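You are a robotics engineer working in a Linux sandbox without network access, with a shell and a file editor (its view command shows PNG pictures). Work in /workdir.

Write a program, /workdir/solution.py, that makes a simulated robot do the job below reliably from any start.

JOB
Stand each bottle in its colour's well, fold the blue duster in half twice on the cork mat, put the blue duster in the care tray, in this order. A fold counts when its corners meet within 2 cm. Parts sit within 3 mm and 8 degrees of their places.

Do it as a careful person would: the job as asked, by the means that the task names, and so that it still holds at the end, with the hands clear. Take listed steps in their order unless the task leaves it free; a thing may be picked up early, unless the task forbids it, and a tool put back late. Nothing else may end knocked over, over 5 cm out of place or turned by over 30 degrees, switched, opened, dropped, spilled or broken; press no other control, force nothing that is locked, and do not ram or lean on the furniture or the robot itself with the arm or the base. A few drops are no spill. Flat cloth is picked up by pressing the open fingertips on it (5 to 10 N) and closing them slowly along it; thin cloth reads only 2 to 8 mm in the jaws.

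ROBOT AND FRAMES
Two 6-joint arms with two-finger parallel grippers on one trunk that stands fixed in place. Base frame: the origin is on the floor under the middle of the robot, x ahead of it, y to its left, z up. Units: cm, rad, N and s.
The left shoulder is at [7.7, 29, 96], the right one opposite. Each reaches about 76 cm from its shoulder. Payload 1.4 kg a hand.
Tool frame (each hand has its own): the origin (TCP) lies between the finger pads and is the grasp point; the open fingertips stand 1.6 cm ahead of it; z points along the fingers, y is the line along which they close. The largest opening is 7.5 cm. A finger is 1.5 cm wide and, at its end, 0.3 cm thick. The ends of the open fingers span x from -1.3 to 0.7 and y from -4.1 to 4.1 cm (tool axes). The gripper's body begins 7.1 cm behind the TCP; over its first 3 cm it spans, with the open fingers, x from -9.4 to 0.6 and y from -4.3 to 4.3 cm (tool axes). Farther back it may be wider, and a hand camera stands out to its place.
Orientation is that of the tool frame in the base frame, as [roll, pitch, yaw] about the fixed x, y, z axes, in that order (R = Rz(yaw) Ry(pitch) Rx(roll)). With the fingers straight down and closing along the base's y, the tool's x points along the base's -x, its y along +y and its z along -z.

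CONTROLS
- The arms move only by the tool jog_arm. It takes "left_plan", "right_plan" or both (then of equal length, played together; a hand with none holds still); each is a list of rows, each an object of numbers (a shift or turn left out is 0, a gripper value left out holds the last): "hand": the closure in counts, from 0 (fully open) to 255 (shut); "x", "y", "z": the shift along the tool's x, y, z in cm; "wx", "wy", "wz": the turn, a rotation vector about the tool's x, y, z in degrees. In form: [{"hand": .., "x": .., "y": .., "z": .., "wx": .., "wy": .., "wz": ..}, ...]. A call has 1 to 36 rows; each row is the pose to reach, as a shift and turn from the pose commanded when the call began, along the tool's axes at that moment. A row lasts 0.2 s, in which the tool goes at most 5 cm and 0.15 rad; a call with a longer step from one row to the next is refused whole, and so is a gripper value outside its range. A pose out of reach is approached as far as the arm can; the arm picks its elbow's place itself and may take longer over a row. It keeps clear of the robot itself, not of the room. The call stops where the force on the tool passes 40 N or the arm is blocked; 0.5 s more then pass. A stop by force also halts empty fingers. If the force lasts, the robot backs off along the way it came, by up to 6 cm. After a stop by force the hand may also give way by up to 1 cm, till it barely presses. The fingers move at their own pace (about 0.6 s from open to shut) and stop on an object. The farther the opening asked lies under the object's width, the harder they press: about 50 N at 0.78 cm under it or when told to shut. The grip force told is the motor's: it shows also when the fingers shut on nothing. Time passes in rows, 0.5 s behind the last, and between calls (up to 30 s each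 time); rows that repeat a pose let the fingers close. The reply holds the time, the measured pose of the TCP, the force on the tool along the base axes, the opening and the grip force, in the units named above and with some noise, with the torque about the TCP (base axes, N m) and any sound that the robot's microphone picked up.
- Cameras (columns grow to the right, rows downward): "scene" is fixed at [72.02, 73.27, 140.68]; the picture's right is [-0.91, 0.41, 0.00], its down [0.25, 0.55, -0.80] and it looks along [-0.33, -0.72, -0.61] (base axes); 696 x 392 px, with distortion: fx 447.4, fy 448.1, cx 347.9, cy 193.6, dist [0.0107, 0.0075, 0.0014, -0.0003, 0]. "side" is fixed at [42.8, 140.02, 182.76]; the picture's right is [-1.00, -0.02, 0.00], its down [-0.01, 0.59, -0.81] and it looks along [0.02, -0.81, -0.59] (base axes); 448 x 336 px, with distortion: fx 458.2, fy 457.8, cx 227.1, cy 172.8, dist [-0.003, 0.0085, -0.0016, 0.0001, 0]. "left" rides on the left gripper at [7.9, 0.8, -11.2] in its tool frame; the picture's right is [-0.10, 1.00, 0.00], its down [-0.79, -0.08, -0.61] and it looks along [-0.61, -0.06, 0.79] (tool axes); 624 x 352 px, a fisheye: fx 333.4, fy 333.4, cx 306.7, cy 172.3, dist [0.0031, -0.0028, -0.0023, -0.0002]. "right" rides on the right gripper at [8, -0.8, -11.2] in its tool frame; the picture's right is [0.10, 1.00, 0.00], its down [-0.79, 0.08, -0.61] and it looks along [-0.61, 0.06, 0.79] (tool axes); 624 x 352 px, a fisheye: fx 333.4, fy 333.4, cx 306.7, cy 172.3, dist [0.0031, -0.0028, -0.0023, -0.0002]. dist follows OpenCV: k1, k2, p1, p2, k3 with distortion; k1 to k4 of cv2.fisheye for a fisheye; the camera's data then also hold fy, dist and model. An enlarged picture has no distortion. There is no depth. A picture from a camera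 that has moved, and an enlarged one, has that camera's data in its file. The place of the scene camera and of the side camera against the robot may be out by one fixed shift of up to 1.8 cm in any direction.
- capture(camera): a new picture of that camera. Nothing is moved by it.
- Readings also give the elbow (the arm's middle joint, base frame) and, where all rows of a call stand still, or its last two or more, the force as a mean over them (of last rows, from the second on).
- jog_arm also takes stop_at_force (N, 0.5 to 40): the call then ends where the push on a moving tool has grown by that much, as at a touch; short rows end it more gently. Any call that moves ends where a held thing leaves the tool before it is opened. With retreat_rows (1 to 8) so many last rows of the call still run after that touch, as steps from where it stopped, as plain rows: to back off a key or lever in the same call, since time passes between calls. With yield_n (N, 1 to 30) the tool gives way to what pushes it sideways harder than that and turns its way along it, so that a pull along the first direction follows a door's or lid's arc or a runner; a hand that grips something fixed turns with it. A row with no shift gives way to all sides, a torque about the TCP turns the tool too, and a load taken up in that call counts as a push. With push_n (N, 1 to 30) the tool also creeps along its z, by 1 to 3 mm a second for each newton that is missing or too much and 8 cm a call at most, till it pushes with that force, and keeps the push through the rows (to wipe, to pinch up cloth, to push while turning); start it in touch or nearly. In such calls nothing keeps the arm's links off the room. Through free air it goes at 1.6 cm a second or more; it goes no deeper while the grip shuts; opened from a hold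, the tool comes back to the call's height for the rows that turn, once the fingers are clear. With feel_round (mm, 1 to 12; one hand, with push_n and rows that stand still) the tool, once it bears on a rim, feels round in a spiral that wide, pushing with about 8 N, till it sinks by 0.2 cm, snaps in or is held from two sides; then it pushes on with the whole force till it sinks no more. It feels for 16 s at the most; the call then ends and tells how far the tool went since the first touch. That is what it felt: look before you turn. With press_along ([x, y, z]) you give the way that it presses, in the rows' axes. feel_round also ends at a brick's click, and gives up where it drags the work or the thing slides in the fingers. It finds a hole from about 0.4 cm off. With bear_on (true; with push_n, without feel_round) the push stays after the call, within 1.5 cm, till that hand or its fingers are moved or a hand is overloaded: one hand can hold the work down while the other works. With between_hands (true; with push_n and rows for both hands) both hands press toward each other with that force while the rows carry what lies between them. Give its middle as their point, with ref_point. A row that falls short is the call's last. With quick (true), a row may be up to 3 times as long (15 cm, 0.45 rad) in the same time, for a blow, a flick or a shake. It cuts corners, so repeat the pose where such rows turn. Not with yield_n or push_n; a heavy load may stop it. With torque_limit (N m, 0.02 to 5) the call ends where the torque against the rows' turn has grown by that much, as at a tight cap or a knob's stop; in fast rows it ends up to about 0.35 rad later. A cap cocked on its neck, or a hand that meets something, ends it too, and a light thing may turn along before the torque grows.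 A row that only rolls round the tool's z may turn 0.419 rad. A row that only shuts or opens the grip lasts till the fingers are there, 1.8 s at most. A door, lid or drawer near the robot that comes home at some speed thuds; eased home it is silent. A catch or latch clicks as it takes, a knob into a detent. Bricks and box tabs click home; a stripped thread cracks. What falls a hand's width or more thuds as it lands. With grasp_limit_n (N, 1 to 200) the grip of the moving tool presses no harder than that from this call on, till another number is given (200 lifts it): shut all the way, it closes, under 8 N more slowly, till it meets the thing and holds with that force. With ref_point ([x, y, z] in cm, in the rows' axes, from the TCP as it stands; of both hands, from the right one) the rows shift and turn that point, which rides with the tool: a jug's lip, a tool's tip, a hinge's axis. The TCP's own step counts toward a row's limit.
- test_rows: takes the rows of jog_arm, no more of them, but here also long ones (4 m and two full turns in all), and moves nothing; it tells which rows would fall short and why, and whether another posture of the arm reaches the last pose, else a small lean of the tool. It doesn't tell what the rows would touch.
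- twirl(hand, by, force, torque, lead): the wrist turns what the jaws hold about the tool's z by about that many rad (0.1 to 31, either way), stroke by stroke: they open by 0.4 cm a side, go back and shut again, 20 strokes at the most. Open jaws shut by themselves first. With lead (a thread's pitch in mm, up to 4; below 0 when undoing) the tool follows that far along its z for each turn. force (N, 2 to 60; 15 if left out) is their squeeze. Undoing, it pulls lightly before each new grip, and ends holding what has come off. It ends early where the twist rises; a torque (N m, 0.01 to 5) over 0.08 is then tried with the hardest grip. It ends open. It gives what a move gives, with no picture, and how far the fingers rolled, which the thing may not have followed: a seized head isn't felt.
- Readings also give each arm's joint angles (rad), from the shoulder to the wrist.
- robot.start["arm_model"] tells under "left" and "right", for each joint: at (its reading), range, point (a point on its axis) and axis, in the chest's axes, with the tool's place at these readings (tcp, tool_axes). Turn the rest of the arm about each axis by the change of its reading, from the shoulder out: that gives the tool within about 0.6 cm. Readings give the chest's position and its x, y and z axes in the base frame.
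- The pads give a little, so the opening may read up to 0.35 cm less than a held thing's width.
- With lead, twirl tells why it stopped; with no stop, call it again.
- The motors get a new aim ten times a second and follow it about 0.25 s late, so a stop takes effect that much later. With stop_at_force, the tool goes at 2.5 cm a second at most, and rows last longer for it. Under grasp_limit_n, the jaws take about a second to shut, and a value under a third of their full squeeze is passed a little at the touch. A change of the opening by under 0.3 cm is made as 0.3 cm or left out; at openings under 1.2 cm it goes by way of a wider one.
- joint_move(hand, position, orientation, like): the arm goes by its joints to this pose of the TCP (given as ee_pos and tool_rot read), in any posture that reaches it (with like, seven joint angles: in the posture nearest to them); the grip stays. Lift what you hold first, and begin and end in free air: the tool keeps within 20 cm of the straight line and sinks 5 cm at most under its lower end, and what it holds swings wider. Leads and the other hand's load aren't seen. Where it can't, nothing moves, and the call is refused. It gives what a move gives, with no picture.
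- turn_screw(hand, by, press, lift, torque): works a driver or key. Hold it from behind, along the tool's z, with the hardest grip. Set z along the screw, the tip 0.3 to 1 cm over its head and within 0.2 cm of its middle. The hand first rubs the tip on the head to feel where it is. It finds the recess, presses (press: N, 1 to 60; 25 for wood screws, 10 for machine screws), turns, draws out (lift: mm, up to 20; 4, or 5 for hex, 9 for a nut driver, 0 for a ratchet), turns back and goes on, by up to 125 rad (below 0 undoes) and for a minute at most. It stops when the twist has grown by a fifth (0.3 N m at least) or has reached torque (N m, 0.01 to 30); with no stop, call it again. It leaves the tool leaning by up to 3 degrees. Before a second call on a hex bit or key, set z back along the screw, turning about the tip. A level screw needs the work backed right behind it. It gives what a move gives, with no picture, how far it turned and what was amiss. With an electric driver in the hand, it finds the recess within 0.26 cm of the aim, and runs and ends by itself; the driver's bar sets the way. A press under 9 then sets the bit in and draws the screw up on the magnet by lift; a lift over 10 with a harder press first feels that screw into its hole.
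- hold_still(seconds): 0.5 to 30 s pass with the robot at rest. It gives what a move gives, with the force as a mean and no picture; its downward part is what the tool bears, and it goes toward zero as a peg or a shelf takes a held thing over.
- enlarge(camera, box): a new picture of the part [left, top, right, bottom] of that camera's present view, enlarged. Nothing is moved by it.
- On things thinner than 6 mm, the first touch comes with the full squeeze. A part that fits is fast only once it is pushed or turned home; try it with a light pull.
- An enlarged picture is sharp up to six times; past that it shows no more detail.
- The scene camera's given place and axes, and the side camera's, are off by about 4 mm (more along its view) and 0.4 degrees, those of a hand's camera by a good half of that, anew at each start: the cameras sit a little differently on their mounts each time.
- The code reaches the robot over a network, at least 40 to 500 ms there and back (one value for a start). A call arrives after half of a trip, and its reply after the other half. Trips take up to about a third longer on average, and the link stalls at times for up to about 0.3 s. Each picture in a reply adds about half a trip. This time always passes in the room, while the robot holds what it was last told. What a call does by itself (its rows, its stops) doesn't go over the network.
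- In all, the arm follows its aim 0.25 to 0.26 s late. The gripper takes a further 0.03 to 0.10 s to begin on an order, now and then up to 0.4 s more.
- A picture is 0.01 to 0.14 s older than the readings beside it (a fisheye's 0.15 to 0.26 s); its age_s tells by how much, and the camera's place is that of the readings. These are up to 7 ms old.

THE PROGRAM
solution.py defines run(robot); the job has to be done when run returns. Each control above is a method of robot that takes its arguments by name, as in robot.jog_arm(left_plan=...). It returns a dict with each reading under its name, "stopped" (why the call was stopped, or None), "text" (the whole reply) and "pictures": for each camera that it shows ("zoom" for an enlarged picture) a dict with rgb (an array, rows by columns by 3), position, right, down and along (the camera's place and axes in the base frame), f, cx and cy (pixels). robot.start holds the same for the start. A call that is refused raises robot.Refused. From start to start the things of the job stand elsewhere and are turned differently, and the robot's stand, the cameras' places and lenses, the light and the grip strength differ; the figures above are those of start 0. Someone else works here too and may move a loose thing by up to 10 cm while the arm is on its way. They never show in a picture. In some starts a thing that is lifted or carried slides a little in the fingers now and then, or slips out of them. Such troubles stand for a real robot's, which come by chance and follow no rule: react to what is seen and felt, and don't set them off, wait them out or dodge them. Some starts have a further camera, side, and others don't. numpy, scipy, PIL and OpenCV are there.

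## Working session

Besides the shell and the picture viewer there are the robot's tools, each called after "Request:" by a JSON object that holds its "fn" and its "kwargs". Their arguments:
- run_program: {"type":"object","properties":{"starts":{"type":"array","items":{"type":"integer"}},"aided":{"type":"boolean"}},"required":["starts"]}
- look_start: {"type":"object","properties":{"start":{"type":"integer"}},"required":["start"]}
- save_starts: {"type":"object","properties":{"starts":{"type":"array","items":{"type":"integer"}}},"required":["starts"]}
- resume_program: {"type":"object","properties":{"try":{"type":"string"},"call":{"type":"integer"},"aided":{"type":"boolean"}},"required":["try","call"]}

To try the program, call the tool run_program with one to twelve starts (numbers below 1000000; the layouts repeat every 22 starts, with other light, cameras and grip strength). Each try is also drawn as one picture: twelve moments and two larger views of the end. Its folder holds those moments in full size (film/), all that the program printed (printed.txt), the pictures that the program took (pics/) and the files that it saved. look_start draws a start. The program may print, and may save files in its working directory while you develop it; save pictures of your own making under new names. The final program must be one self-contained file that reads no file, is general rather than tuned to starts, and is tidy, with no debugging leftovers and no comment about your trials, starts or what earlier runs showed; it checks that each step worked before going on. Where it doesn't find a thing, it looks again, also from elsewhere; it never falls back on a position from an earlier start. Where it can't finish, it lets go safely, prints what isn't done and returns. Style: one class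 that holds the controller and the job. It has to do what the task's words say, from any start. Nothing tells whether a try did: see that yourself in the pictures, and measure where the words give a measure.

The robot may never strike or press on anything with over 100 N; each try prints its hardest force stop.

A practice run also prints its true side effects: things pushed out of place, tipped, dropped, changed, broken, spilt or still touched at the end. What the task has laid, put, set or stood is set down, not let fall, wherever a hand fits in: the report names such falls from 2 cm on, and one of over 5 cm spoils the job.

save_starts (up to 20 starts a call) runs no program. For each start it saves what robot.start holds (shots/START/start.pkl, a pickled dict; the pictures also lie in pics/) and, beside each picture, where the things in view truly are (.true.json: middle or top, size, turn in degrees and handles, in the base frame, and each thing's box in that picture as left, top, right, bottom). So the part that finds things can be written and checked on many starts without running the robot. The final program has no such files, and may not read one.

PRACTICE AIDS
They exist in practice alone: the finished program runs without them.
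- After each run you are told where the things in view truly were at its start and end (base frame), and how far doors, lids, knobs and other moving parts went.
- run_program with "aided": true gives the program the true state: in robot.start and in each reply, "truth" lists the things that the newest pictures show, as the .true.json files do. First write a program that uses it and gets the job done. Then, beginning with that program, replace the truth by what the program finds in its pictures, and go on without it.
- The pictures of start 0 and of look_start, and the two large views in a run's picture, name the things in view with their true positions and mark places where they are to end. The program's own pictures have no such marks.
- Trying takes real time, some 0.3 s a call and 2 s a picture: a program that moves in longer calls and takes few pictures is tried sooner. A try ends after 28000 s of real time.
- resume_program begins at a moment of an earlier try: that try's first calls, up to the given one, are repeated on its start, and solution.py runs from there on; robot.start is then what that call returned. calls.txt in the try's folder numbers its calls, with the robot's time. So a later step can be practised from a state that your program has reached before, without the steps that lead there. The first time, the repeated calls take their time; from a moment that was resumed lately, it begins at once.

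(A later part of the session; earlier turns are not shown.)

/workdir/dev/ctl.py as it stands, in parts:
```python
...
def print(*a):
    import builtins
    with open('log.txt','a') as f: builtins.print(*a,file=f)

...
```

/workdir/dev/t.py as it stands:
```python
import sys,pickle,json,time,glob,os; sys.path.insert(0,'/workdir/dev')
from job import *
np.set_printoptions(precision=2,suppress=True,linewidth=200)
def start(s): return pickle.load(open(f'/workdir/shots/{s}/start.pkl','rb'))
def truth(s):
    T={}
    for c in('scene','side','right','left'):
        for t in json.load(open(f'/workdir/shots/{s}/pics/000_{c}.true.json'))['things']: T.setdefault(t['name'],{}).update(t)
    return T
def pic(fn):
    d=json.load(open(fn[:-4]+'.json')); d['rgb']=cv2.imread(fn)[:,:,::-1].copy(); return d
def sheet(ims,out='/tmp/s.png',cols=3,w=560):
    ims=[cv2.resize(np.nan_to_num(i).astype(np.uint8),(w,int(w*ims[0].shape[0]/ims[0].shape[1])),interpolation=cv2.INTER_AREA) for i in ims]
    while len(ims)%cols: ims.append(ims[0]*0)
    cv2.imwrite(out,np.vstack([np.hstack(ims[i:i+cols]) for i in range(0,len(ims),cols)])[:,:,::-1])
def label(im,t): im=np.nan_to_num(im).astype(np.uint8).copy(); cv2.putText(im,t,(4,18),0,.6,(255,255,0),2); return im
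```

```bash
cd /workdir; ls runs | awk -F_ '{print $1}' | uniq -c | tail -50 | tr '\n' ';'; grep -v '^  #' runs/086_start66/log.txt | cut -c1-260 | sed -n 20,140p; ls *.md notes* 2>/dev/null
```

```text
      1 037;      1 038;      1 039;      1 040;      1 041;      1 042;      1 043;      1 044;      1 045;      1 046;      1 047;      1 048;      1 049;      1 050;     10 051;      6 052;     12 053;      1 054;     12 055;      1 056;      1 057;      1 058;      1 059;      1 060;      1 061;      1 062;      1 063;      1 064;      1 065;      1 066;      1 067;      1 068;      1 069;      1 070;      1 071;      1 072;      1 073;      1 074;      1 075;      1 076;      1 077;      1 078;      1 079;      1 080;      1 081;     12 082;      1 083;      1 084;      1 085;     12 086;held [ 2.05 -0.14  4.85] [-0.   -0.01  1.  ] (0.83) -0.55
held [ 2.05 -0.13  4.84] [-0.01 -0.01  1.  ] (0.81) -0.56
held [ 2.06 -0.15  4.9 ] [-0.01 -0.    1.  ] (0.86) -0.49
held [ 2.01 -0.14  4.81] [-0. -0.  1.] (0.86) -0.60
ring [ 58.76 -20.77  76.85] [-0.13 -0.34  0.14] 0.62
step 1.40 [0.05 0.03 1.49]
step 0.70 [-0.15 -0.12  0.52]
step 0.30 [ 0.08 -0.01  0.42]
step -1.00 [ 0.03 -0.06 -0.96]
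step -2.50 [ 0.04  0.05 -2.31]
seated [0.08 0.06 0.32] [-0.01 -0.01  1.  ] 0.84
plans {green: (0.92, 0.65)}
held [ 3.13 -0.17  4.4 ] [-0.01 -0.    1.  ] (0.86) -0.40
held [ 3.27 -0.07  4.3 ] [-0.05  0.    1.  ] (0.83) -0.40
held [ 3.35 -0.13  4.27] [-0.03 -0.    1.  ] (0.87) -0.38
held [3.32 0.01 4.3 ] [-0.02  0.01  1.  ] (0.79) -0.37
held [3.36 0.05 4.3 ] [-0.02  0.    1.  ] (0.78) -0.34
held [ 3.59 -0.08  4.26] [-0.02  0.01  1.  ] (0.84) -0.25
held [ 3.55 -0.04  4.06] [-0.03  0.01  1.  ] (0.87) -0.43
ring [ 58.78 -13.21  76.82] [-0.02  0.17  0.1 ] 0.51
step 1.40 [-0.06 -0.03  1.46]
step 0.70 [-0.07  0.1   0.56]
step -1.00 [-0.11 -0.01 -0.92]
step -2.50 [ 0.06  0.04 -2.18]
seated [0.05 0.07 0.36] [-0.    0.01  1.  ] 0.84
MAP 107 area 122.24 hidden 0.00
TRUE corners ((7.40, 4.80, 0.10), (-1.20, 8.40, 0.10), (6.20, 6.70, 1.50), (2.20, -10.10, 0.10)) open 0.18 top 80.70 sides [ 9.3  7.7 17.3 15.8] n 107
BOX 0 None None [ 0.2  -8.41] 2.96 [ 9.13 17.59] 0.76
STAGE survey0 108 [-18.6   3.8  27.5] [-25.5 -49.4  21.3]
EXP survey0 ((7.40, 4.80, 0.10), (-1.20, 8.40, 0.10), (6.20, 6.70, 1.50), (2.20, -10.10, 0.10)) d [ 2.2  7.6  9.3 15.8 17.3 18.8] 3D [ 7.7 18.8]
stances {right: [44. 21. 24.]} 0.73 -17.79
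seen right [1.  0.6] 0.08 0.72 0.08
tip off right [0.14 0.12 1.21] [0.78 0.37 0.42]
pressed right [2.4  0.6  0.44]
lifted 0.17 [2.49 0.87 0.67]
PINCH True right w0.17
stances {right: [43. 29. 17.], left: [-1. -4. 79.]} 0.02 79.48
seen left [0. 0.] 0.64 0.64 0.00
tip off left [0.28 0.09 1.21] [-0.   -0.06  1.39]
pressed left [ 0.15 -0.01  0.35]
lifted 0.36 [-0.07 -0.03  1.2 ]
PINCH True left w0.36
HUNG span 30.9 left w0.36 corner1 d2.0 right w0.14 corner3 d2.0
MAP 133 area 344.04 hidden 0.00
TRUE corners ((-12.80, 4.30, 0.10), (-0.80, 14.20, 3.20), (-17.80, 1.60, 0.10), (5.20, -15.90, 1.00)) open 0.41 top 81.20 sides [15.9 21.4 28.9 27.1] n 133
BOX 0 left None [ -0.87 -16.01] 43.15 [20.33 24.25] 0.70
STAGE survey0 134 [-0.4 12.4  3.6] [-24.2 -29.7  27.1]
EXP survey0 ((-12.80, 4.30, 0.10), (-0.80, 14.20, 3.20), (-17.80, 1.60, 0.10), (5.20, -15.90, 1.00)) d [ 5.7 15.6 21.2 27.1 28.9 30.7] 3D [15.9 30.8]
stances {left: [ 1.  2. 65.], right: [ 4. 38. 84.]} 0.01 86.68
seen right [0.  0.2] 0.00 0.10 0.00
tip off right [-0.    0.02  1.02] [0.07 0.68 1.47]
pressed right [-0.65  0.89  0.08]
lifted 0.17 [-0.13  0.64  0.43]
PINCH True right w0.17
HUNG span 22.7 left w0.36 corner1 d2.1 right w0.17 corner2 d0.6
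MAP 160 area 420.20 hidden 0.00
TRUE corners ((-7.50, 5.20, 0.10), (4.20, 7.50, 0.10), (5.20, -16.60, 3.90), (-17.50, -7.60, 0.10)) open 0.51 top 78.20 sides [11.9 24.4 24.7 16.2] n 160
BOX 0 right None [-16.45  -7.68] -23.96 [22.96 22.22] 0.82
STAGE survey0 161 [-28.6   1.   27.5] [  5.5 -16.8   3.4]
EXP survey0 ((-7.50, 5.20, 0.10), (4.20, 7.50, 0.10), (5.20, -16.60, 3.90), (-17.50, -7.60, 0.10)) d [11.9 16.2 24.1 24.4 25.2 26.4] 3D [16.2 26.4]
stances {right: [27. 27. 72.], left: [  1.  -2. -71.]} 0.00 -70.49
seen left [0. 0.] 0.02 0.02 0.00
tip off left [ 0.1  -0.07  1.06] [ 0.01 -0.03 -1.23]
pressed left [-0.19 -0.24 -0.16]
lifted 0.22 [-0.29  0.13  1.85]
PINCH True left w0.22
HUNG span 25.9 left w0.22 corner3 d0.3 right w0.17 corner2 d0.6
MAP 179 area 809.96 hidden 0.24
TRUE corners ((-20.70, 11.00, 0.80), (-20.70, -17.90, 0.10), (8.20, -17.80, 1.10), (5.70, 8.30, 3.60)) open 0.96 top 79.10 sides [28.9 28.9 26.3 26.7] n 179
BOX 0 left 0 [-21.31 -18.03] 0.00 [29.2 28.8] 0.96
STAGE survey0 180 [6.1 8.6 3.4] [-24.2 -29.9  27.7]
EXP survey0 ((-20.70, 11.00, 0.80), (-20.70, -17.90, 0.10), (8.20, -17.80, 1.10), (5.70, 8.30, 3.60)) d [26.2 26.5 28.9 28.9 37.2 40.8] 3D [26.7 40.8]
MAP 187 area 857.60 hidden 0.00
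TRUE corners ((-20.80, 11.00, 0.80), (-20.60, -18.00, 0.10), (8.30, -17.80, 1.10), (7.10, 9.60, 1.10)) open 0.98 top 76.10 sides [29.  28.9 27.4 27.9] n 187
BOX 0 None 0 [-21.31 -18.34] 0.00 [29.2 29.4] 1.00
STAGE survey0 188 [-25.2   1.5  27.6] [-25.7 -49.8  21.3]
EXP survey0 ((-20.80, 11.00, 0.80), (-20.60, -18.00, 0.10), (8.30, -17.80, 1.10), (7.10, 9.60, 1.10)) d [27.4 27.9 28.9 29.  39.1 40.9] 3D [27.9 40.9]
CHECKPOINT 188 
stances {left: [  0.   0. -90.], right: [ 0. 18. 89.]} 0.01 -90.00 90.00
seen left [0.  0.2] 0.08 0.20 0.00
seen right [0.  0.2] 0.36 0.43 0.01
tip off left [-0.04  0.06  0.83] [ 0.    0.   -1.57]
pressed left [0.24 0.47 0.06]
tip off right [-0.04  0.    0.89] [0.   0.31 1.56]
pressed right [ 0.29  0.59 -0.04]
lifted 0.22 0.24 [-0.28  0.53  4.06] [-0.18  0.28  1.69]
PINCH True left w0.22 right w0.24
STAGE pinched1 210 [-7.   9.5  4.1] [ -6.9 -16.    1.7]
EXP pinched1 ((-19.10, 11.50, 0.70), (-19.00, -17.80, 0.10), (6.00, -17.60, 0.50), (4.10, 10.20, 1.10)) d [23.2 25.  27.9 29.3 36.3 38.4] 3D [25.  38.4]
STAGE hung1 212 [-2.3  8.1 17.4] [ -2.4 -17.6  17.3]
EXP hung1 ((-4.00, 9.20, 4.30), (-1.50, -18.90, 4.50), (-2.00, -19.90, 4.80), (-0.40, 7.90, 5.50)) d [ 1.1  3.8 26.8 27.8 28.2 29.2] 3D [ 4.  29.2]
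MAP 219 area 426.84 hidden 0.00
TRUE corners ((-4.60, 9.80, 0.10), (-4.90, -19.20, 0.70), (-4.50, -20.00, 0.70), (-4.80, 8.10, 1.30)) open 0.50 top 75.90 sides [29.   0.9 28.1  2.1] n 219
BOX 1 None 1 [-18.61 -20.04] -1.57 [14.12 29.97] 1.01
STAGE survey1 220 [-28.5   1.3  27.3] [-25.7 -49.5  21. ]
EXP survey1 ((-4.60, 9.80, 0.10), (-4.90, -19.20, 0.70), (-4.50, -20.00, 0.70), (-4.80, 8.10, 1.30)) d [ 0.9  1.7 27.3 28.1 29.  29.8] 3D [ 2.1 29.8]
CHECKPOINT 220 
stances {left: [  0.  -0. -47.]} 0.00 -46.57
seen left [0.2 0.2] 0.03 0.27 0.00
tip off left [-0.02 -0.02  0.89] [ 0.    0.   -0.82]
pressed left [ 3.03  2.55 -0.02]
lifted 6.98 [2.44 2.81 3.03]
PINCH False left w6.98
STAGE ironed 227 [-5.3  8.5  3. ] [-25.8 -49.5  21. ]
EXP ironed ((-4.50, 9.40, 0.10), (-5.00, -19.20, 0.70), (-4.50, -20.00, 0.70), (-3.80, 8.60, 1.30)) d [ 0.9  1.1 27.8 28.6 28.6 29.4] 3D [ 1.6 29.4]
stances {right: [ 9.  9. 43.]} 0.00 43.43
seen right [1. 1.] 0.18 0.95 0.01
tip off right [ 0.11 -0.01  0.97] [0.16 0.16 0.76]
pressed right [ 3.34 -0.85 -0.13]
lifted 6.96 [ 3.18 -1.31  2.47]
PINCH False right w6.96
STAGE ironed 235 [-25.8  10.3  21.2] [ -5.2 -17.7   2.5]
EXP ironed ((-4.50, 9.40, 0.10), (-4.80, -19.00, 0.20), (-4.60, -19.80, 0.20), (-3.80, 8.60, 1.30)) d [ 0.8  1.1 27.6 28.4 28.4 29.2] 3D [ 1.6 29.2]
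MAP 240 area 426.32 hidden 0.00
TRUE corners ((-4.50, 9.40, 0.10), (-4.80, -19.00, 0.20), (-4.60, -19.80, 0.20), (-3.80, 8.60, 1.30)) open 0.50 top 75.80 sides [28.4  0.8 28.4  1.6] n 240
BOX 1 None 1 [-19.1  -19.62] -2.25 [14.41 29.48] 1.00
STAGE survey1 241 [-28.3   1.1  27.4] [-25.8 -49.7  21. ]
EXP survey1 ((-4.50, 9.40, 0.10), (-4.80, -19.00, 0.20), (-4.60, -19.80, 0.20), (-3.80, 8.60, 1.30)) d [ 0.8  1.1 27.6 28.4 28.4 29.2] 3D [ 1.6 29.2]
CHECKPOINT 241 
stances {left: [ 0. -0. -2.]} 0.00 -2.25
seen left [0. 0.] 0.33 0.33 0.00
```

```bash
cd /workdir/dev; python3 crop.py 086_start66,086_start76 survey0,survey1,ironed 3 ; grep -h 'EXP' ../runs/086_start76/log.txt ../runs/086_start69/log.txt | cut -c1-200
```

```text
EXP survey0 ((7.70, -0.30, 0.10), (-0.50, 5.70, 0.10), (8.40, 4.10, 1.90), (2.70, -14.30, 0.10)) d [ 4.5  9.  10.2 14.9 19.3 20.3] 3D [ 9.2 20.3]
EXP survey0 ((-4.30, -0.60, 0.30), (8.80, 13.60, 2.10), (-2.80, 1.40, 0.10), (11.00, -15.40, 2.10)) d [ 2.5 16.8 19.3 21.3 21.7 29.1] 3D [17.  29.1]
EXP survey0 ((15.70, -16.10, 3.30), (14.40, 2.90, 1.60), (10.80, 0.20, 0.10), (-6.50, -4.50, 0.10)) d [ 4.5 17.  17.9 19.  22.2 25. ] 3D [17.3 25.3]
EXP survey0 ((18.50, -17.70, 0.90), (-9.90, -17.30, 0.10), (-9.60, 11.70, 0.10), (15.60, 8.40, 3.70)) d [25.4 26.3 28.4 29.  36.2 40.7] 3D [26.4 40.7]
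EXP survey0 ((18.50, -17.70, 0.90), (-9.80, -17.30, 0.10), (-9.60, 11.70, 0.10), (17.50, 8.90, 0.30)) d [26.6 27.2 28.3 29.  37.8 40.7] 3D [27.2 40.7]
EXP pinched1 ((16.90, -17.60, 0.80), (-8.10, -17.40, 0.10), (-8.30, 11.90, 0.10), (15.10, 9.20, 0.30)) d [23.6 25.  26.9 29.3 35.3 38.8] 3D [25.  38.8]
EXP hung1 ((10.70, -20.00, 4.80), (8.10, -20.00, 4.60), (7.00, 9.10, 3.20), (8.40, 6.60, 5.50)) d [ 2.6  2.9 26.6 26.7 29.1 29.3] 3D [ 3.7 29.4]
EXP survey1 ((6.60, -19.60, 0.80), (5.80, -19.90, 0.10), (5.70, 9.70, 0.20), (4.80, 7.10, 0.60)) d [ 0.9  2.8 26.8 27.  29.3 29.6] 3D [ 2.8 29.6]
EXP ironed ((6.60, -19.60, 0.80), (5.80, -19.90, 0.10), (5.70, 9.40, 0.20), (5.90, 7.60, 2.10)) d [ 0.9  1.8 27.2 27.5 29.  29.3] 3D [ 2.6 29.3]
EXP ironed ((6.50, -19.50, 0.60), (5.70, -19.60, 0.10), (5.70, 9.40, 0.20), (5.90, 7.60, 2.10)) d [ 0.8  1.8 27.1 27.2 28.9 29. ] 3D [ 2.6 29. ]
EXP survey1 ((6.50, -19.50, 0.60), (5.70, -19.60, 0.10), (5.70, 9.40, 0.20), (5.90, 7.60, 2.10)) d [ 0.8  1.8 27.1 27.2 28.9 29. ] 3D [ 2.6 29. ]
EXP pinched2 ((4.30, -16.80, 0.60), (4.10, -16.80, 0.10), (3.90, 7.00, 0.20), (3.50, 5.30, 2.20)) d [ 0.2  1.7 22.1 22.1 23.8 23.8] 3D [ 2.7 23.8]
EXP hung2 ((5.50, 2.50, 4.70), (5.20, 4.00, 4.20), (5.30, 4.50, 4.30), (5.50, 6.30, 7.00)) d [0.5 1.5 1.8 2.  2.3 3.8] 3D [1.6 4.4]
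EXP survey0 ((9.00, -3.20, 0.10), (2.80, 2.70, 0.10), (-8.30, -6.70, 0.10), (1.40, -17.80, 0.20)) d [ 8.6 14.5 14.7 16.5 17.7 20.5] 3D [14.5 20.5]
EXP survey0 ((-6.50, -0.20, 0.10), (5.40, 14.60, 4.40), (-12.10, 1.60, 0.10), (7.80, -18.30, 0.10)) d [ 5.9 19.  21.8 23.1 28.1 33. ] 3D [19.5 33.3]
EXP survey0 ((-8.10, 14.00, 0.10), (10.50, 6.70, 2.30), (11.60, -16.30, 3.40), (-13.20, -9.30, 1.00)) d [20.  23.  23.9 25.8 28.6 36.1] 3D [23.1 36.3]
EXP survey0 ((-7.90, 14.20, 0.10), (10.80, 4.70, 2.80), (14.00, -18.10, 0.10), (-13.30, -9.30, 1.00)) d [21.  23.  24.1 27.9 28.7 39. ] 3D [23.2 39. ]
EXP survey0 ((11.80, 8.30, 3.30), (-13.30, 8.30, 2.20), (-14.60, -19.10, 0.60), (13.70, -18.10, 1.00)) d [25.1 26.5 27.4 28.3 37.8 38. ] 3D [26.6 38.1]
EXP survey0 ((14.90, 9.40, 0.80), (-13.30, 8.30, 2.20), (-14.60, -19.10, 0.60), (13.70, -17.90, 1.00)) d [27.3 27.4 28.2 28.3 37.6 41. ] 3D [27.5 41. ]
EXP pinched1 ((12.70, 10.10, 0.90), (-11.50, 8.40, 2.20), (-12.60, -18.90, 0.60), (12.10, -17.80, 1.00)) d [24.3 24.7 27.3 27.9 35.3 38.5] 3D [24.7 38.5]
EXP hung1 ((6.30, 9.50, 4.70), (2.40, 8.20, 4.80), (4.10, -19.50, 3.90), (5.30, -18.30, 5.30)) d [ 1.7  4.1 26.7 27.8 27.8 29.1] 3D [ 4.1 29.1]
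EXP survey1 ((2.10, 9.60, 0.50), (-0.20, 7.80, 0.10), (2.10, -19.40, 0.10), (1.20, -18.10, 1.30)) d [ 1.6  2.9 25.9 27.3 27.7 29. ] 3D [ 2.9 29. ]
EXP ironed ((2.00, 9.70, 0.40), (-0.80, 7.90, 0.10), (2.10, -19.40, 0.10), (1.20, -18.10, 1.30)) d [ 1.6  3.3 26.1 27.5 27.8 29.1] 3D [ 3.3 29.1]
EXP ironed ((2.00, 9.70, 0.40), (-0.80, 7.90, 0.10), (1.80, -19.40, 0.10), (1.90, -18.90, 1.00)) d [ 0.5  3.3 26.9 27.4 28.6 29.1] 3D [ 3.3 29.1]
EXP survey1 ((2.00, 9.70, 0.40), (-0.80, 7.90, 0.10), (1.80, -19.40, 0.10), (1.90, -18.90, 1.00)) d [ 0.5  3.3 26.9 27.4 28.6 29.1] 3D [ 3.3 29.1]
EXP pinched2 ((0.50, 7.30, 1.30), (-1.40, 6.70, 1.00), (-0.10, -16.20, 0.10), (-0.10, -15.80, 1.00)) d [ 0.4  2.  22.5 22.9 23.1 23.5] 3D [ 2.  23.5]
EXP hung2 ((1.10, 5.30, 4.80), (0.60, 3.90, 4.40), (1.90, 3.10, 4.40), (1.90, 1.70, 5.60)) d [1.4 1.5 1.5 2.3 2.6 3.7] 3D [1.5 3.8]
```

View /tmp/s.png

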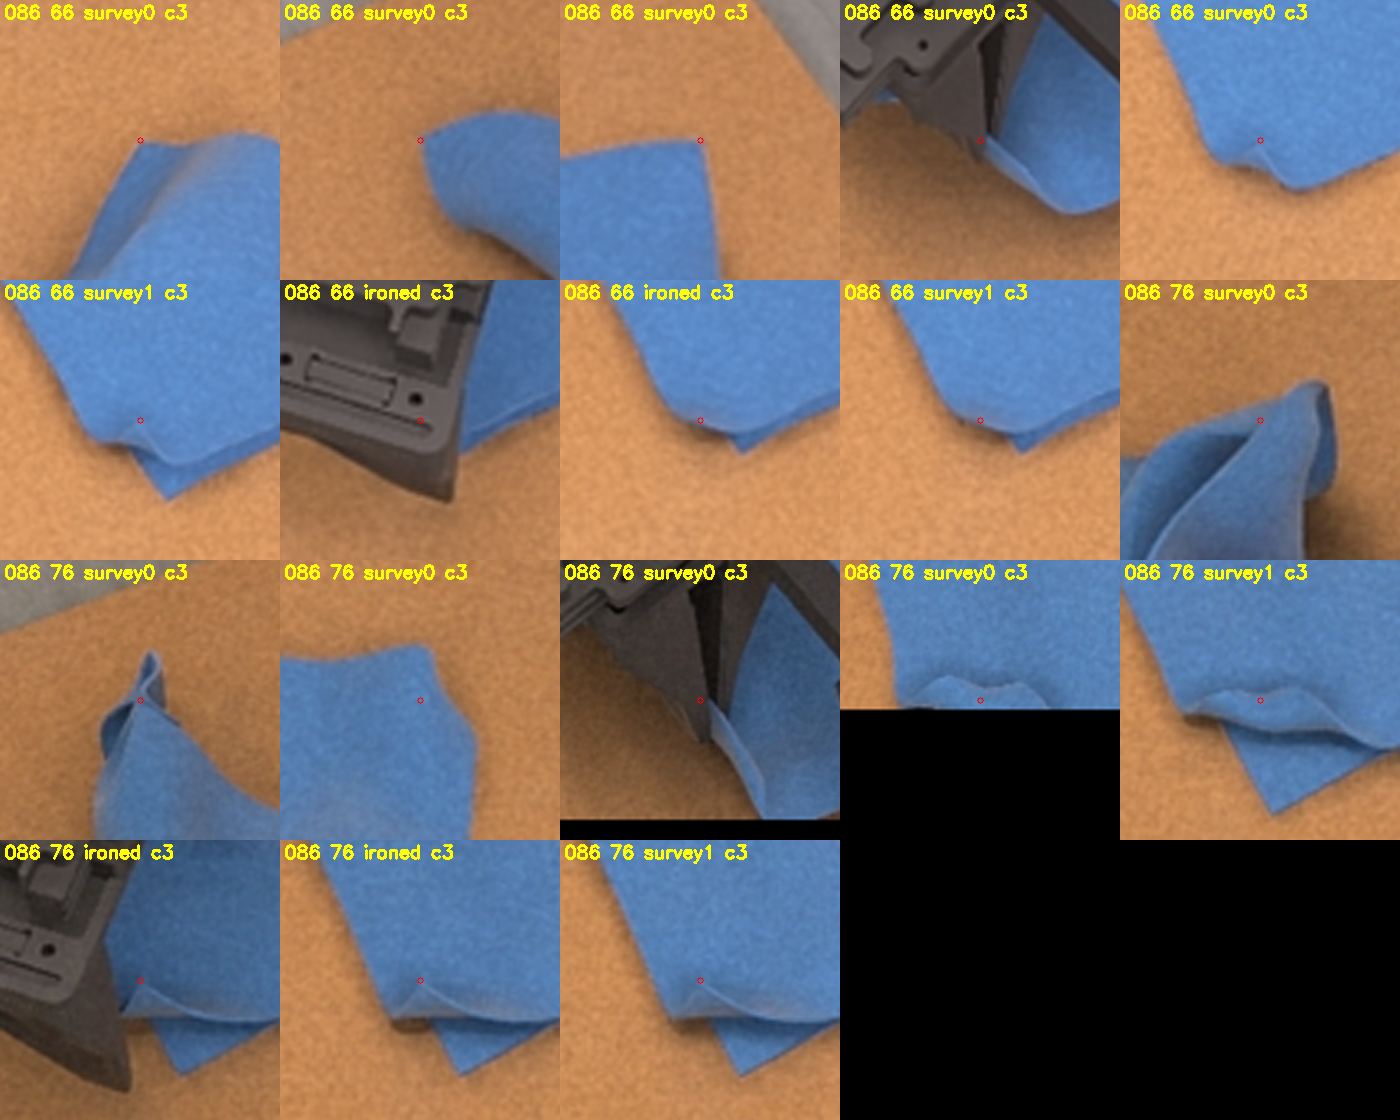

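```bash
cd /workdir/dev; cat > grips.py <<'E'
from t import *
import re
rows=[]
for r in sys.argv[1].split(','):
  for d in sorted(glob.glob(f'/workdir/runs/{r}*')):
    L=open(d+'/log.txt').read().split('\n'); st={}; new={}; rnd=0
    if any('deep' in l for l in L[:3]): continue
    for l in L:
        if l.startswith('tip off'):
            h=l.split()[2]; v=re.findall(r'\[([^\]]*)\]',l); st[h]=[np.array(x.split(),float) for x in v]
        if l.startswith('pressed'): h=l.split()[1]; st[h].append(np.array(re.findall(r'\[([^\]]*)\]',l)[0].split(),float)); new[h]=1
        if l.startswith('HUNG'):
            rnd+=1
            for h,w,c,dd in re.findall(r'(left|right) w([\d.]+) corner(\d) d([\d.]+)',l):
                if new.pop(h,0): rows.append((int(c)%2,rnd>1,float(dd),float(w),h[0],d[-11:],rnd,np.degrees(st[h][1]).round(),st[h][2]))
for r in sorted(rows,key=lambda r:r[:4]): print('odd ' if r[0] else 'even',*r[2:])
E
python3 grips.py 082,086
```

```text
even 0.1 0.18 r 082_start52 9 [ -3.  14. 101.] [-0.97  0.4  -0.2 ]
even 0.1 0.21 l 086_start69 3 [-0. -0. 41.] [-0.18  0.54 -0.09]
even 0.2 0.16 l 082_start52 6 [  1. -22. -89.] [-1.05 -0.19 -0.07]
even 0.2 0.17 l 082_start48 9 [-0.  0. 49.] [-0.22  0.46  0.1 ]
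even 0.2 0.18 l 082_start49 4 [ 0. -0. 42.] [-0.39  0.31  0.25]
even 0.2 0.18 r 082_start49 6 [  1.  -0. -35.] [-0.17 -0.15 -0.01]
even 0.2 0.24 l 086_start72 4 [-1. -0. 43.] [-0.23  0.28 -0.31]
even 0.3 0.11 r 086_start76 2 [ 0. 30. 89.] [-0.67  0.59  0.18]
even 0.3 0.13 l 082_start65 8 [-0.  0. 40.] [-0.25  0.37  0.13]
even 0.3 0.18 l 082_start51 8 [  8. -13. -58.] [-0.29 -0.73  0.07]
even 0.3 0.19 r 082_start65 2 [-2. 27. 95.] [-0.43  0.53  0.51]
even 0.3 0.2 l 082_start48 6 [-0.  0. 47.] [-0.2   0.63 -0.03]
even 0.4 0.12 r 082_start47 2 [ 3. 28. 85.] [-0.54  0.54  0.11]
even 0.4 0.15 r 082_start52 2 [ 4. 30. 83.] [-0.77  0.62  0.02]
even 0.4 0.16 r 082_start65 7 [ -0.  -0. 114.] [-0.29  0.11  0.37]
even 0.4 0.17 r 086_start69 2 [ 2. 30. 85.] [-0.87  1.    0.34]
even 0.4 0.18 l 082_start51 3 [-1.  0. 29.] [0.07 0.64 0.02]
even 0.4 0.19 l 082_start54 4 [-0.  0. 55.] [ 0.01  0.13 -0.32]
even 0.5 0.07 r 082_start44 4 [16. 26. 58.] [-0.41  1.31  0.5 ]
even 0.5 0.13 l 082_start65 5 [  -0.    0. -101.] [-0.1  -0.21  0.24]
even 0.5 0.16 r 082_start65 10 [ -1.  -0. 104.] [-0.41 -0.03  0.47]
even 0.5 0.16 r 086_start72 2 [ 6. 43. 82.] [-0.52  0.81  0.38]
even 0.5 0.17 l 082_start59 8 [-0. -0. 56.] [ 0.02  0.15 -0.17]
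even 0.5 0.26 r 082_start49 9 [  0.  -0. -43.] [-0.05 -0.22  0.01]
even 0.6 0.17 r 086_start66 2 [ 4. 39. 84.] [-0.65  0.89  0.08]
even 0.6 0.2 r 082_start44 2 [ 6. 47. 84.] [-0.39  1.02  0.49]
even 0.7 0.13 r 082_start50 2 [ 3. 34. 85.] [-0.38  0.46  0.33]
even 0.7 0.15 r 082_start45 2 [-10.  37. 105.] [-0.91  0.67  0.36]
even 0.7 0.19 r 082_start65 6 [ -0.   0. -31.] [ 0.12 -0.15  0.33]
even 0.7 0.2 l 082_start59 6 [  1.  -6. -76.] [-0.34 -0.29 -0.11]
even 0.8 0.16 l 082_start51 6 [12. 16. 54.] [-0.    0.96  0.12]
even 1.0 0.18 r 082_start44 6 [ -6.  34. 101.] [-0.49  0.77  0.49]
even 1.1 0.14 r 082_start48 7 [  0.  -0. -48.] [-0.25  0.17 -0.  ]
even 1.1 0.15 r 082_start46 2 [ 1. 38. 89.] [-0.86  1.19  0.4 ]
even 1.1 0.16 l 082_start47 11 [  0.   0. -89.] [-0.39 -0.1   0.02]
even 1.2 0.16 r 082_start51 9 [ -0.   0. -33.] [0.12 0.12 0.03]
even 1.2 0.2 l 082_start44 8 [ 0.  0. 37.] [0.15 0.58 0.27]
even 1.3 0.16 r 082_start51 2 [-1. 16. 93.] [-0.97  0.63  0.13]
even 1.3 0.22 l 082_start49 8 [ 0.  0. 46.] [-0.09  0.09  0.3 ]
even 1.4 0.22 r 082_start48 8 [  0.   0. -37.] [0.1  0.08 0.  ]
even 1.5 0.17 l 082_start48 3 [ 0.  0. 56.] [-0.01  0.22  0.07]
even 1.5 0.2 l 082_start49 5 [-1.  0. 46.] [-0.15 -0.05  0.22]
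even 1.6 0.17 r 082_start59 2 [-0.  0. 99.] [-0.37  0.15 -0.02]
even 1.6 0.2 r 082_start48 5 [  0.   0. 135.] [ 0.15 -0.18  0.11]
even 1.7 0.2 r 082_start49 7 [ -1.  -0. -51.] [-0.15 -0.16 -0.02]
even 1.8 0.19 r 082_start54 2 [28. 40. 55.] [-0.7   1.29  0.19]
even 2.0 0.17 l 082_start46 3 [ 0.  0. 39.] [-0.01  0.41 -0.29]
even 2.0 0.2 r 082_start47 5 [-10.  41. 104.] [-0.24  0.17  0.18]
even 2.1 0.18 r 082_start49 3 [ 0.  1. 66.] [-1.76  0.13 -0.04]
even 2.2 0.2 r 082_start48 2 [-10.  34. 107.] [-0.5   2.07  0.55]
even 2.2 0.22 r 082_start44 9 [  0.   1. -39.] [-0.06  0.88  0.48]
even 2.4 0.15 r 082_start54 5 [  0.  -0. 129.] [-0.22  0.54 -0.07]
even 2.4 0.18 l 082_start59 9 [   0.   -0. -114.] [ 0.35 -0.11 -0.18]
even 2.7 0.7 r 082_start52 5 [ 26.  -5. -11.] [ 0.48 -0.48  0.03]
even 3.2 0.29 r 082_start59 7 [ -0.   0. -37.] [-0.3  -0.1   0.36]
even 17.2 0.34 r 082_start59 4 [  0.   1. 124.] [-0.17  0.72  0.22]
odd  0.4 0.17 r 086_start69 1 [21. -2. -4.] [ 0.28 -0.67  0.24]
odd  0.4 0.2 r 082_start47 1 [21. -1. -2.] [ 0.44 -0.63  0.12]
odd  0.5 0.16 r 082_start51 1 [ -0.   0. -34.] [0.23 0.32 0.16]
odd  0.7 0.47 l 082_start47 1 [-0. -1. 48.] [0.32 0.23 0.28]
odd  0.8 0.15 r 086_start76 1 [-10.  29. 110.] [-0.51  0.2   0.25]
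odd  0.9 0.28 l 082_start51 1 [-0.  0. 10.] [0.14 0.84 0.06]
odd  1.0 0.34 l 082_start54 1 [ 0.  0. 62.] [-0.1   0.14 -0.08]
odd  1.2 0.2 r 082_start45 1 [-11.  32. 109.] [-0.43 -0.79  0.41]
odd  1.6 0.32 l 086_start69 1 [-0. -1. 49.] [-0.15  0.39  0.17]
odd  1.7 0.3 l 086_start76 1 [ 1. -1. 58.] [-0.28  0.22  0.75]
odd  2.0 0.14 r 086_start66 1 [45. 21. 24.] [2.4  0.6  0.44]
odd  2.0 0.27 l 082_start46 1 [ 1. -0. 16.] [ 0.84  1.6  -0.19]
odd  2.0 0.28 l 086_start72 1 [ 0.  0. 53.] [-0.56  1.17 -0.14]
odd  2.0 0.36 l 086_start66 1 [-0. -3. 80.] [ 0.15 -0.01  0.35]
odd  2.0 0.4 l 082_start44 1 [-1. -3. 78.] [-0.29 -0.02  0.58]
odd  2.2 0.27 l 082_start50 1 [ 0.  0. 52.] [-0.17  0.87  0.36]
odd  2.5 0.18 r 082_start44 1 [45. 21. 25.] [2.06 0.88 0.58]
odd  3.5 0.35 l 082_start45 1 [ 12.  -6. -30.] [1.18 0.92 1.07]
odd  3.6 0.21 r 082_start52 1 [25. 17. 34.] [ 1.5   0.29 -0.02]
odd  3.7 0.27 r 082_start59 1 [ 6.  6. 44.] [1.25 0.27 0.14]
odd  4.2 0.22 l 082_start65 1 [38. 14. 22.] [0.56 0.93 0.54]
odd  4.5 0.29 r 086_start72 1 [  0.   0. -29.] [ 0.1  -0.4   0.28]
odd  4.8 0.35 r 082_start50 1 [  1.  -0. -29.] [0.56 0.25 0.69]
odd  5.1 0.2 l 082_start59 1 [   0.    0. -112.] [-0.62  0.97 -0.19]
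odd  5.2 0.2 r 082_start46 1 [31.  6. 10.] [ 1.26 -0.21  0.34]
odd  5.2 0.22 r 082_start65 1 [32. 10. 18.] [ 2.18 -0.81  0.54]
odd  6.0 0.36 l 082_start52 1 [  0.  -0. -14.] [0.66 0.68 0.09]
odd  6.2 0.14 l 082_start48 1 [ 15. -13. -41.] [1.06 0.7  0.42]
odd  6.7 0.84 r 082_start54 1 [ -7.  25. 106.] [-0.65  0.19  0.18]
odd  7.5 0.36 r 082_start49 1 [ 38. -17. -24.] [ 0.54 -0.69  0.31]
odd  0.3 0.22 l 086_start66 3 [  1.  -2. -70.] [-0.19 -0.24 -0.16]
odd  0.3 0.24 l 082_start59 3 [  2.  -5. -70.] [-0.54 -0.6  -0.  ]
odd  0.3 0.29 l 082_start44 9 [ 0.  0. 45.] [-0.16  0.32  0.2 ]
odd  0.4 0.2 l 082_start50 3 [  0.  -0. -88.] [-0.24 -0.29  0.02]
odd  0.4 0.23 l 082_start54 5 [-0.  0. 55.] [-0.24 -0.09 -0.26]
odd  0.4 0.28 r 082_start49 8 [  0.   0. -47.] [ 0.02 -0.23  0.04]
odd  0.5 0.32 l 082_start49 9 [-1.  0. 38.] [-0.11  0.19  0.28]
odd  0.6 0.16 r 082_start65 8 [  0.   1. -54.] [0.01 0.03 0.4 ]
odd  0.6 0.18 l 082_start44 3 [  3.  -7. -64.] [-0.34 -0.84  0.45]
odd  0.6 0.18 r 082_start59 8 [ -0.  -0. -37.] [-0.46 -0.39  0.25]
odd  0.7 0.16 l 082_start52 3 [  0.  -1. -69.] [-0.34 -0.52 -0.26]
odd  0.7 0.23 l 082_start45 3 [  1.  -3. -68.] [-0.27 -0.36  0.76]
odd  0.7 0.23 r 082_start47 10 [-0. 29. 91.] [-1.03  0.6   0.23]
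odd  0.7 0.23 l 086_start76 3 [ -0.  -0. -84.] [-0.11 -0.39  0.46]
odd  0.7 0.28 l 082_start48 5 [ 1. -0. -6.] [ 0.29  0.72 -0.13]
odd  0.8 0.22 l 082_start49 6 [-0.  0. 52.] [-0.11  0.38  0.31]
odd  0.8 0.22 l 082_start65 3 [  9. -20. -66.] [-0.86 -0.63  0.29]
odd  0.8 0.28 r 086_start69 3 [ -3.   6. 118.] [-0.55  0.11  0.19]
odd  0.9 0.2 l 086_start72 3 [  6. -11. -61.] [-0.41 -0.8  -0.21]
odd  0.9 0.3 l 082_start49 2 [  -0.    0. -117.] [-0.78  0.4   0.24]
odd  0.9 0.8 l 082_start49 7 [ 0. -0. 33.] [-0.38  0.54  0.34]
odd  1.0 0.17 r 082_start46 3 [  0.  -0. -50.] [-0.21 -0.03  0.17]
odd  1.0 0.21 r 082_start51 3 [  0.   0. -57.] [-0.26  0.06  0.1 ]
odd  1.0 0.24 r 082_start49 4 [  0.   0. -45.] [-0.13 -0.25  0.05]
odd  1.0 0.25 l 082_start48 7 [-0. -0. 44.] [-0.07  0.92  0.09]
odd  1.1 0.22 l 082_start48 8 [-0. -0. 60.] [-0.04  0.57  0.1 ]
odd  1.2 0.2 l 082_start59 7 [  -0.    0. -121.] [ 0.03  0.05 -0.1 ]
odd  1.2 0.22 l 082_start65 6 [ 0. -0. 50.] [ 0.05 -0.19  0.12]
odd  1.2 0.23 r 086_start72 4 [  0.  -1. 135.] [-0.39 -0.23  0.11]
odd  1.2 0.27 l 082_start47 3 [  2.  -6. -72.] [-0.54 -0.43 -0.01]
odd  1.2 0.29 r 082_start59 5 [  0.   0. -31.] [-0.   -0.67  0.04]
odd  1.3 0.19 l 082_start54 3 [  0.  -3. -90.] [-1.24 -0.75 -0.22]
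odd  1.4 0.23 r 082_start54 4 [ -0.   0. -13.] [ 0.31 -0.28 -0.14]
odd  1.4 0.25 l 082_start52 8 [  -0.   -0. -120.] [-0.46  0.34  0.07]
odd  1.4 0.27 r 082_start59 9 [  0.  -0. -40.] [-0.41 -0.28  0.28]
odd  1.6 0.17 r 082_start48 4 [ 3. 46. 86.] [-0.87  1.29  0.28]
odd  1.6 0.24 r 082_start44 8 [  1.   1. 117.] [0.07 0.37 0.39]
odd  1.6 0.28 r 082_start48 6 [ -6.  13. 117.] [-0.59  0.71  0.04]
odd  1.6 0.8 r 082_start65 4 [ 0.  0. 97.] [-1.21  0.22  0.33]
odd  1.7 0.3 r 082_start51 7 [ 7. 29. 77.] [-0.73  1.28  0.23]
odd  1.8 0.28 r 082_start51 5 [-1. 11. 92.] [-0.83  0.4   0.27]
odd  1.9 0.22 r 082_start48 9 [ -0.   0. -50.] [-0.15  0.46  0.04]
odd  1.9 0.23 r 082_start52 7 [ 1. 12. 88.] [-0.82  0.43 -0.23]
odd  2.0 0.18 r 082_start49 5 [ -0.   0. -28.] [ 0.08 -0.2   0.11]
odd  2.1 0.19 l 082_start65 7 [ 0.  0. 40.] [0.09 0.42 0.24]
odd  2.2 0.22 r 082_start44 5 [30.  2.  3.] [1.52 0.75 0.43]
odd  2.4 0.43 l 082_start47 6 [ 0. -0. 66.] [-0.33  0.87  0.03]
odd  2.5 0.29 l 082_start44 7 [-2. -4. 66.] [-0.65  0.8   0.29]
odd  2.6 0.31 r 082_start47 4 [14.  7. 29.] [1.51 0.32 0.15]
odd  2.9 0.18 l 082_start51 9 [-0. -0. 62.] [-0.2   1.31 -0.15]
odd  3.6 0.26 r 082_start65 9 [10. -2. -7.] [ 0.56 -0.6   0.6 ]
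odd  4.2 0.39 l 082_start47 8 [ 0.  0. 69.] [ 0.69 -0.06 -0.33]
odd  8.7 0.2 l 082_start47 4 [ 0.  0. 45.] [-0.11  0.24  0.12]
odd  8.7 0.24 l 082_start52 4 [-12. -10.  42.] [-0.38 -0.01  0.09]
odd  9.4 0.28 l 082_start59 4 [-7. -7. 42.] [0.15 0.27 0.19]
odd  9.6 0.22 l 082_start44 5 [-0. -0. 45.] [-0.2   0.6   0.29]
odd  9.6 0.32 l 082_start51 4 [ 0. -0. 49.] [-0.23  0.4   0.03]
odd  10.9 0.22 l 082_start65 9 [-0.  0. 43.] [0.09 0.1  0.09]
odd  15.0 0.32 r 082_start52 4 [ -0.  -1. 123.] [0.03 1.22 0.05]
odd  39.2 0.08 r 082_start47 7 [33. 29. 41.] [0.71 2.39 0.38]
```

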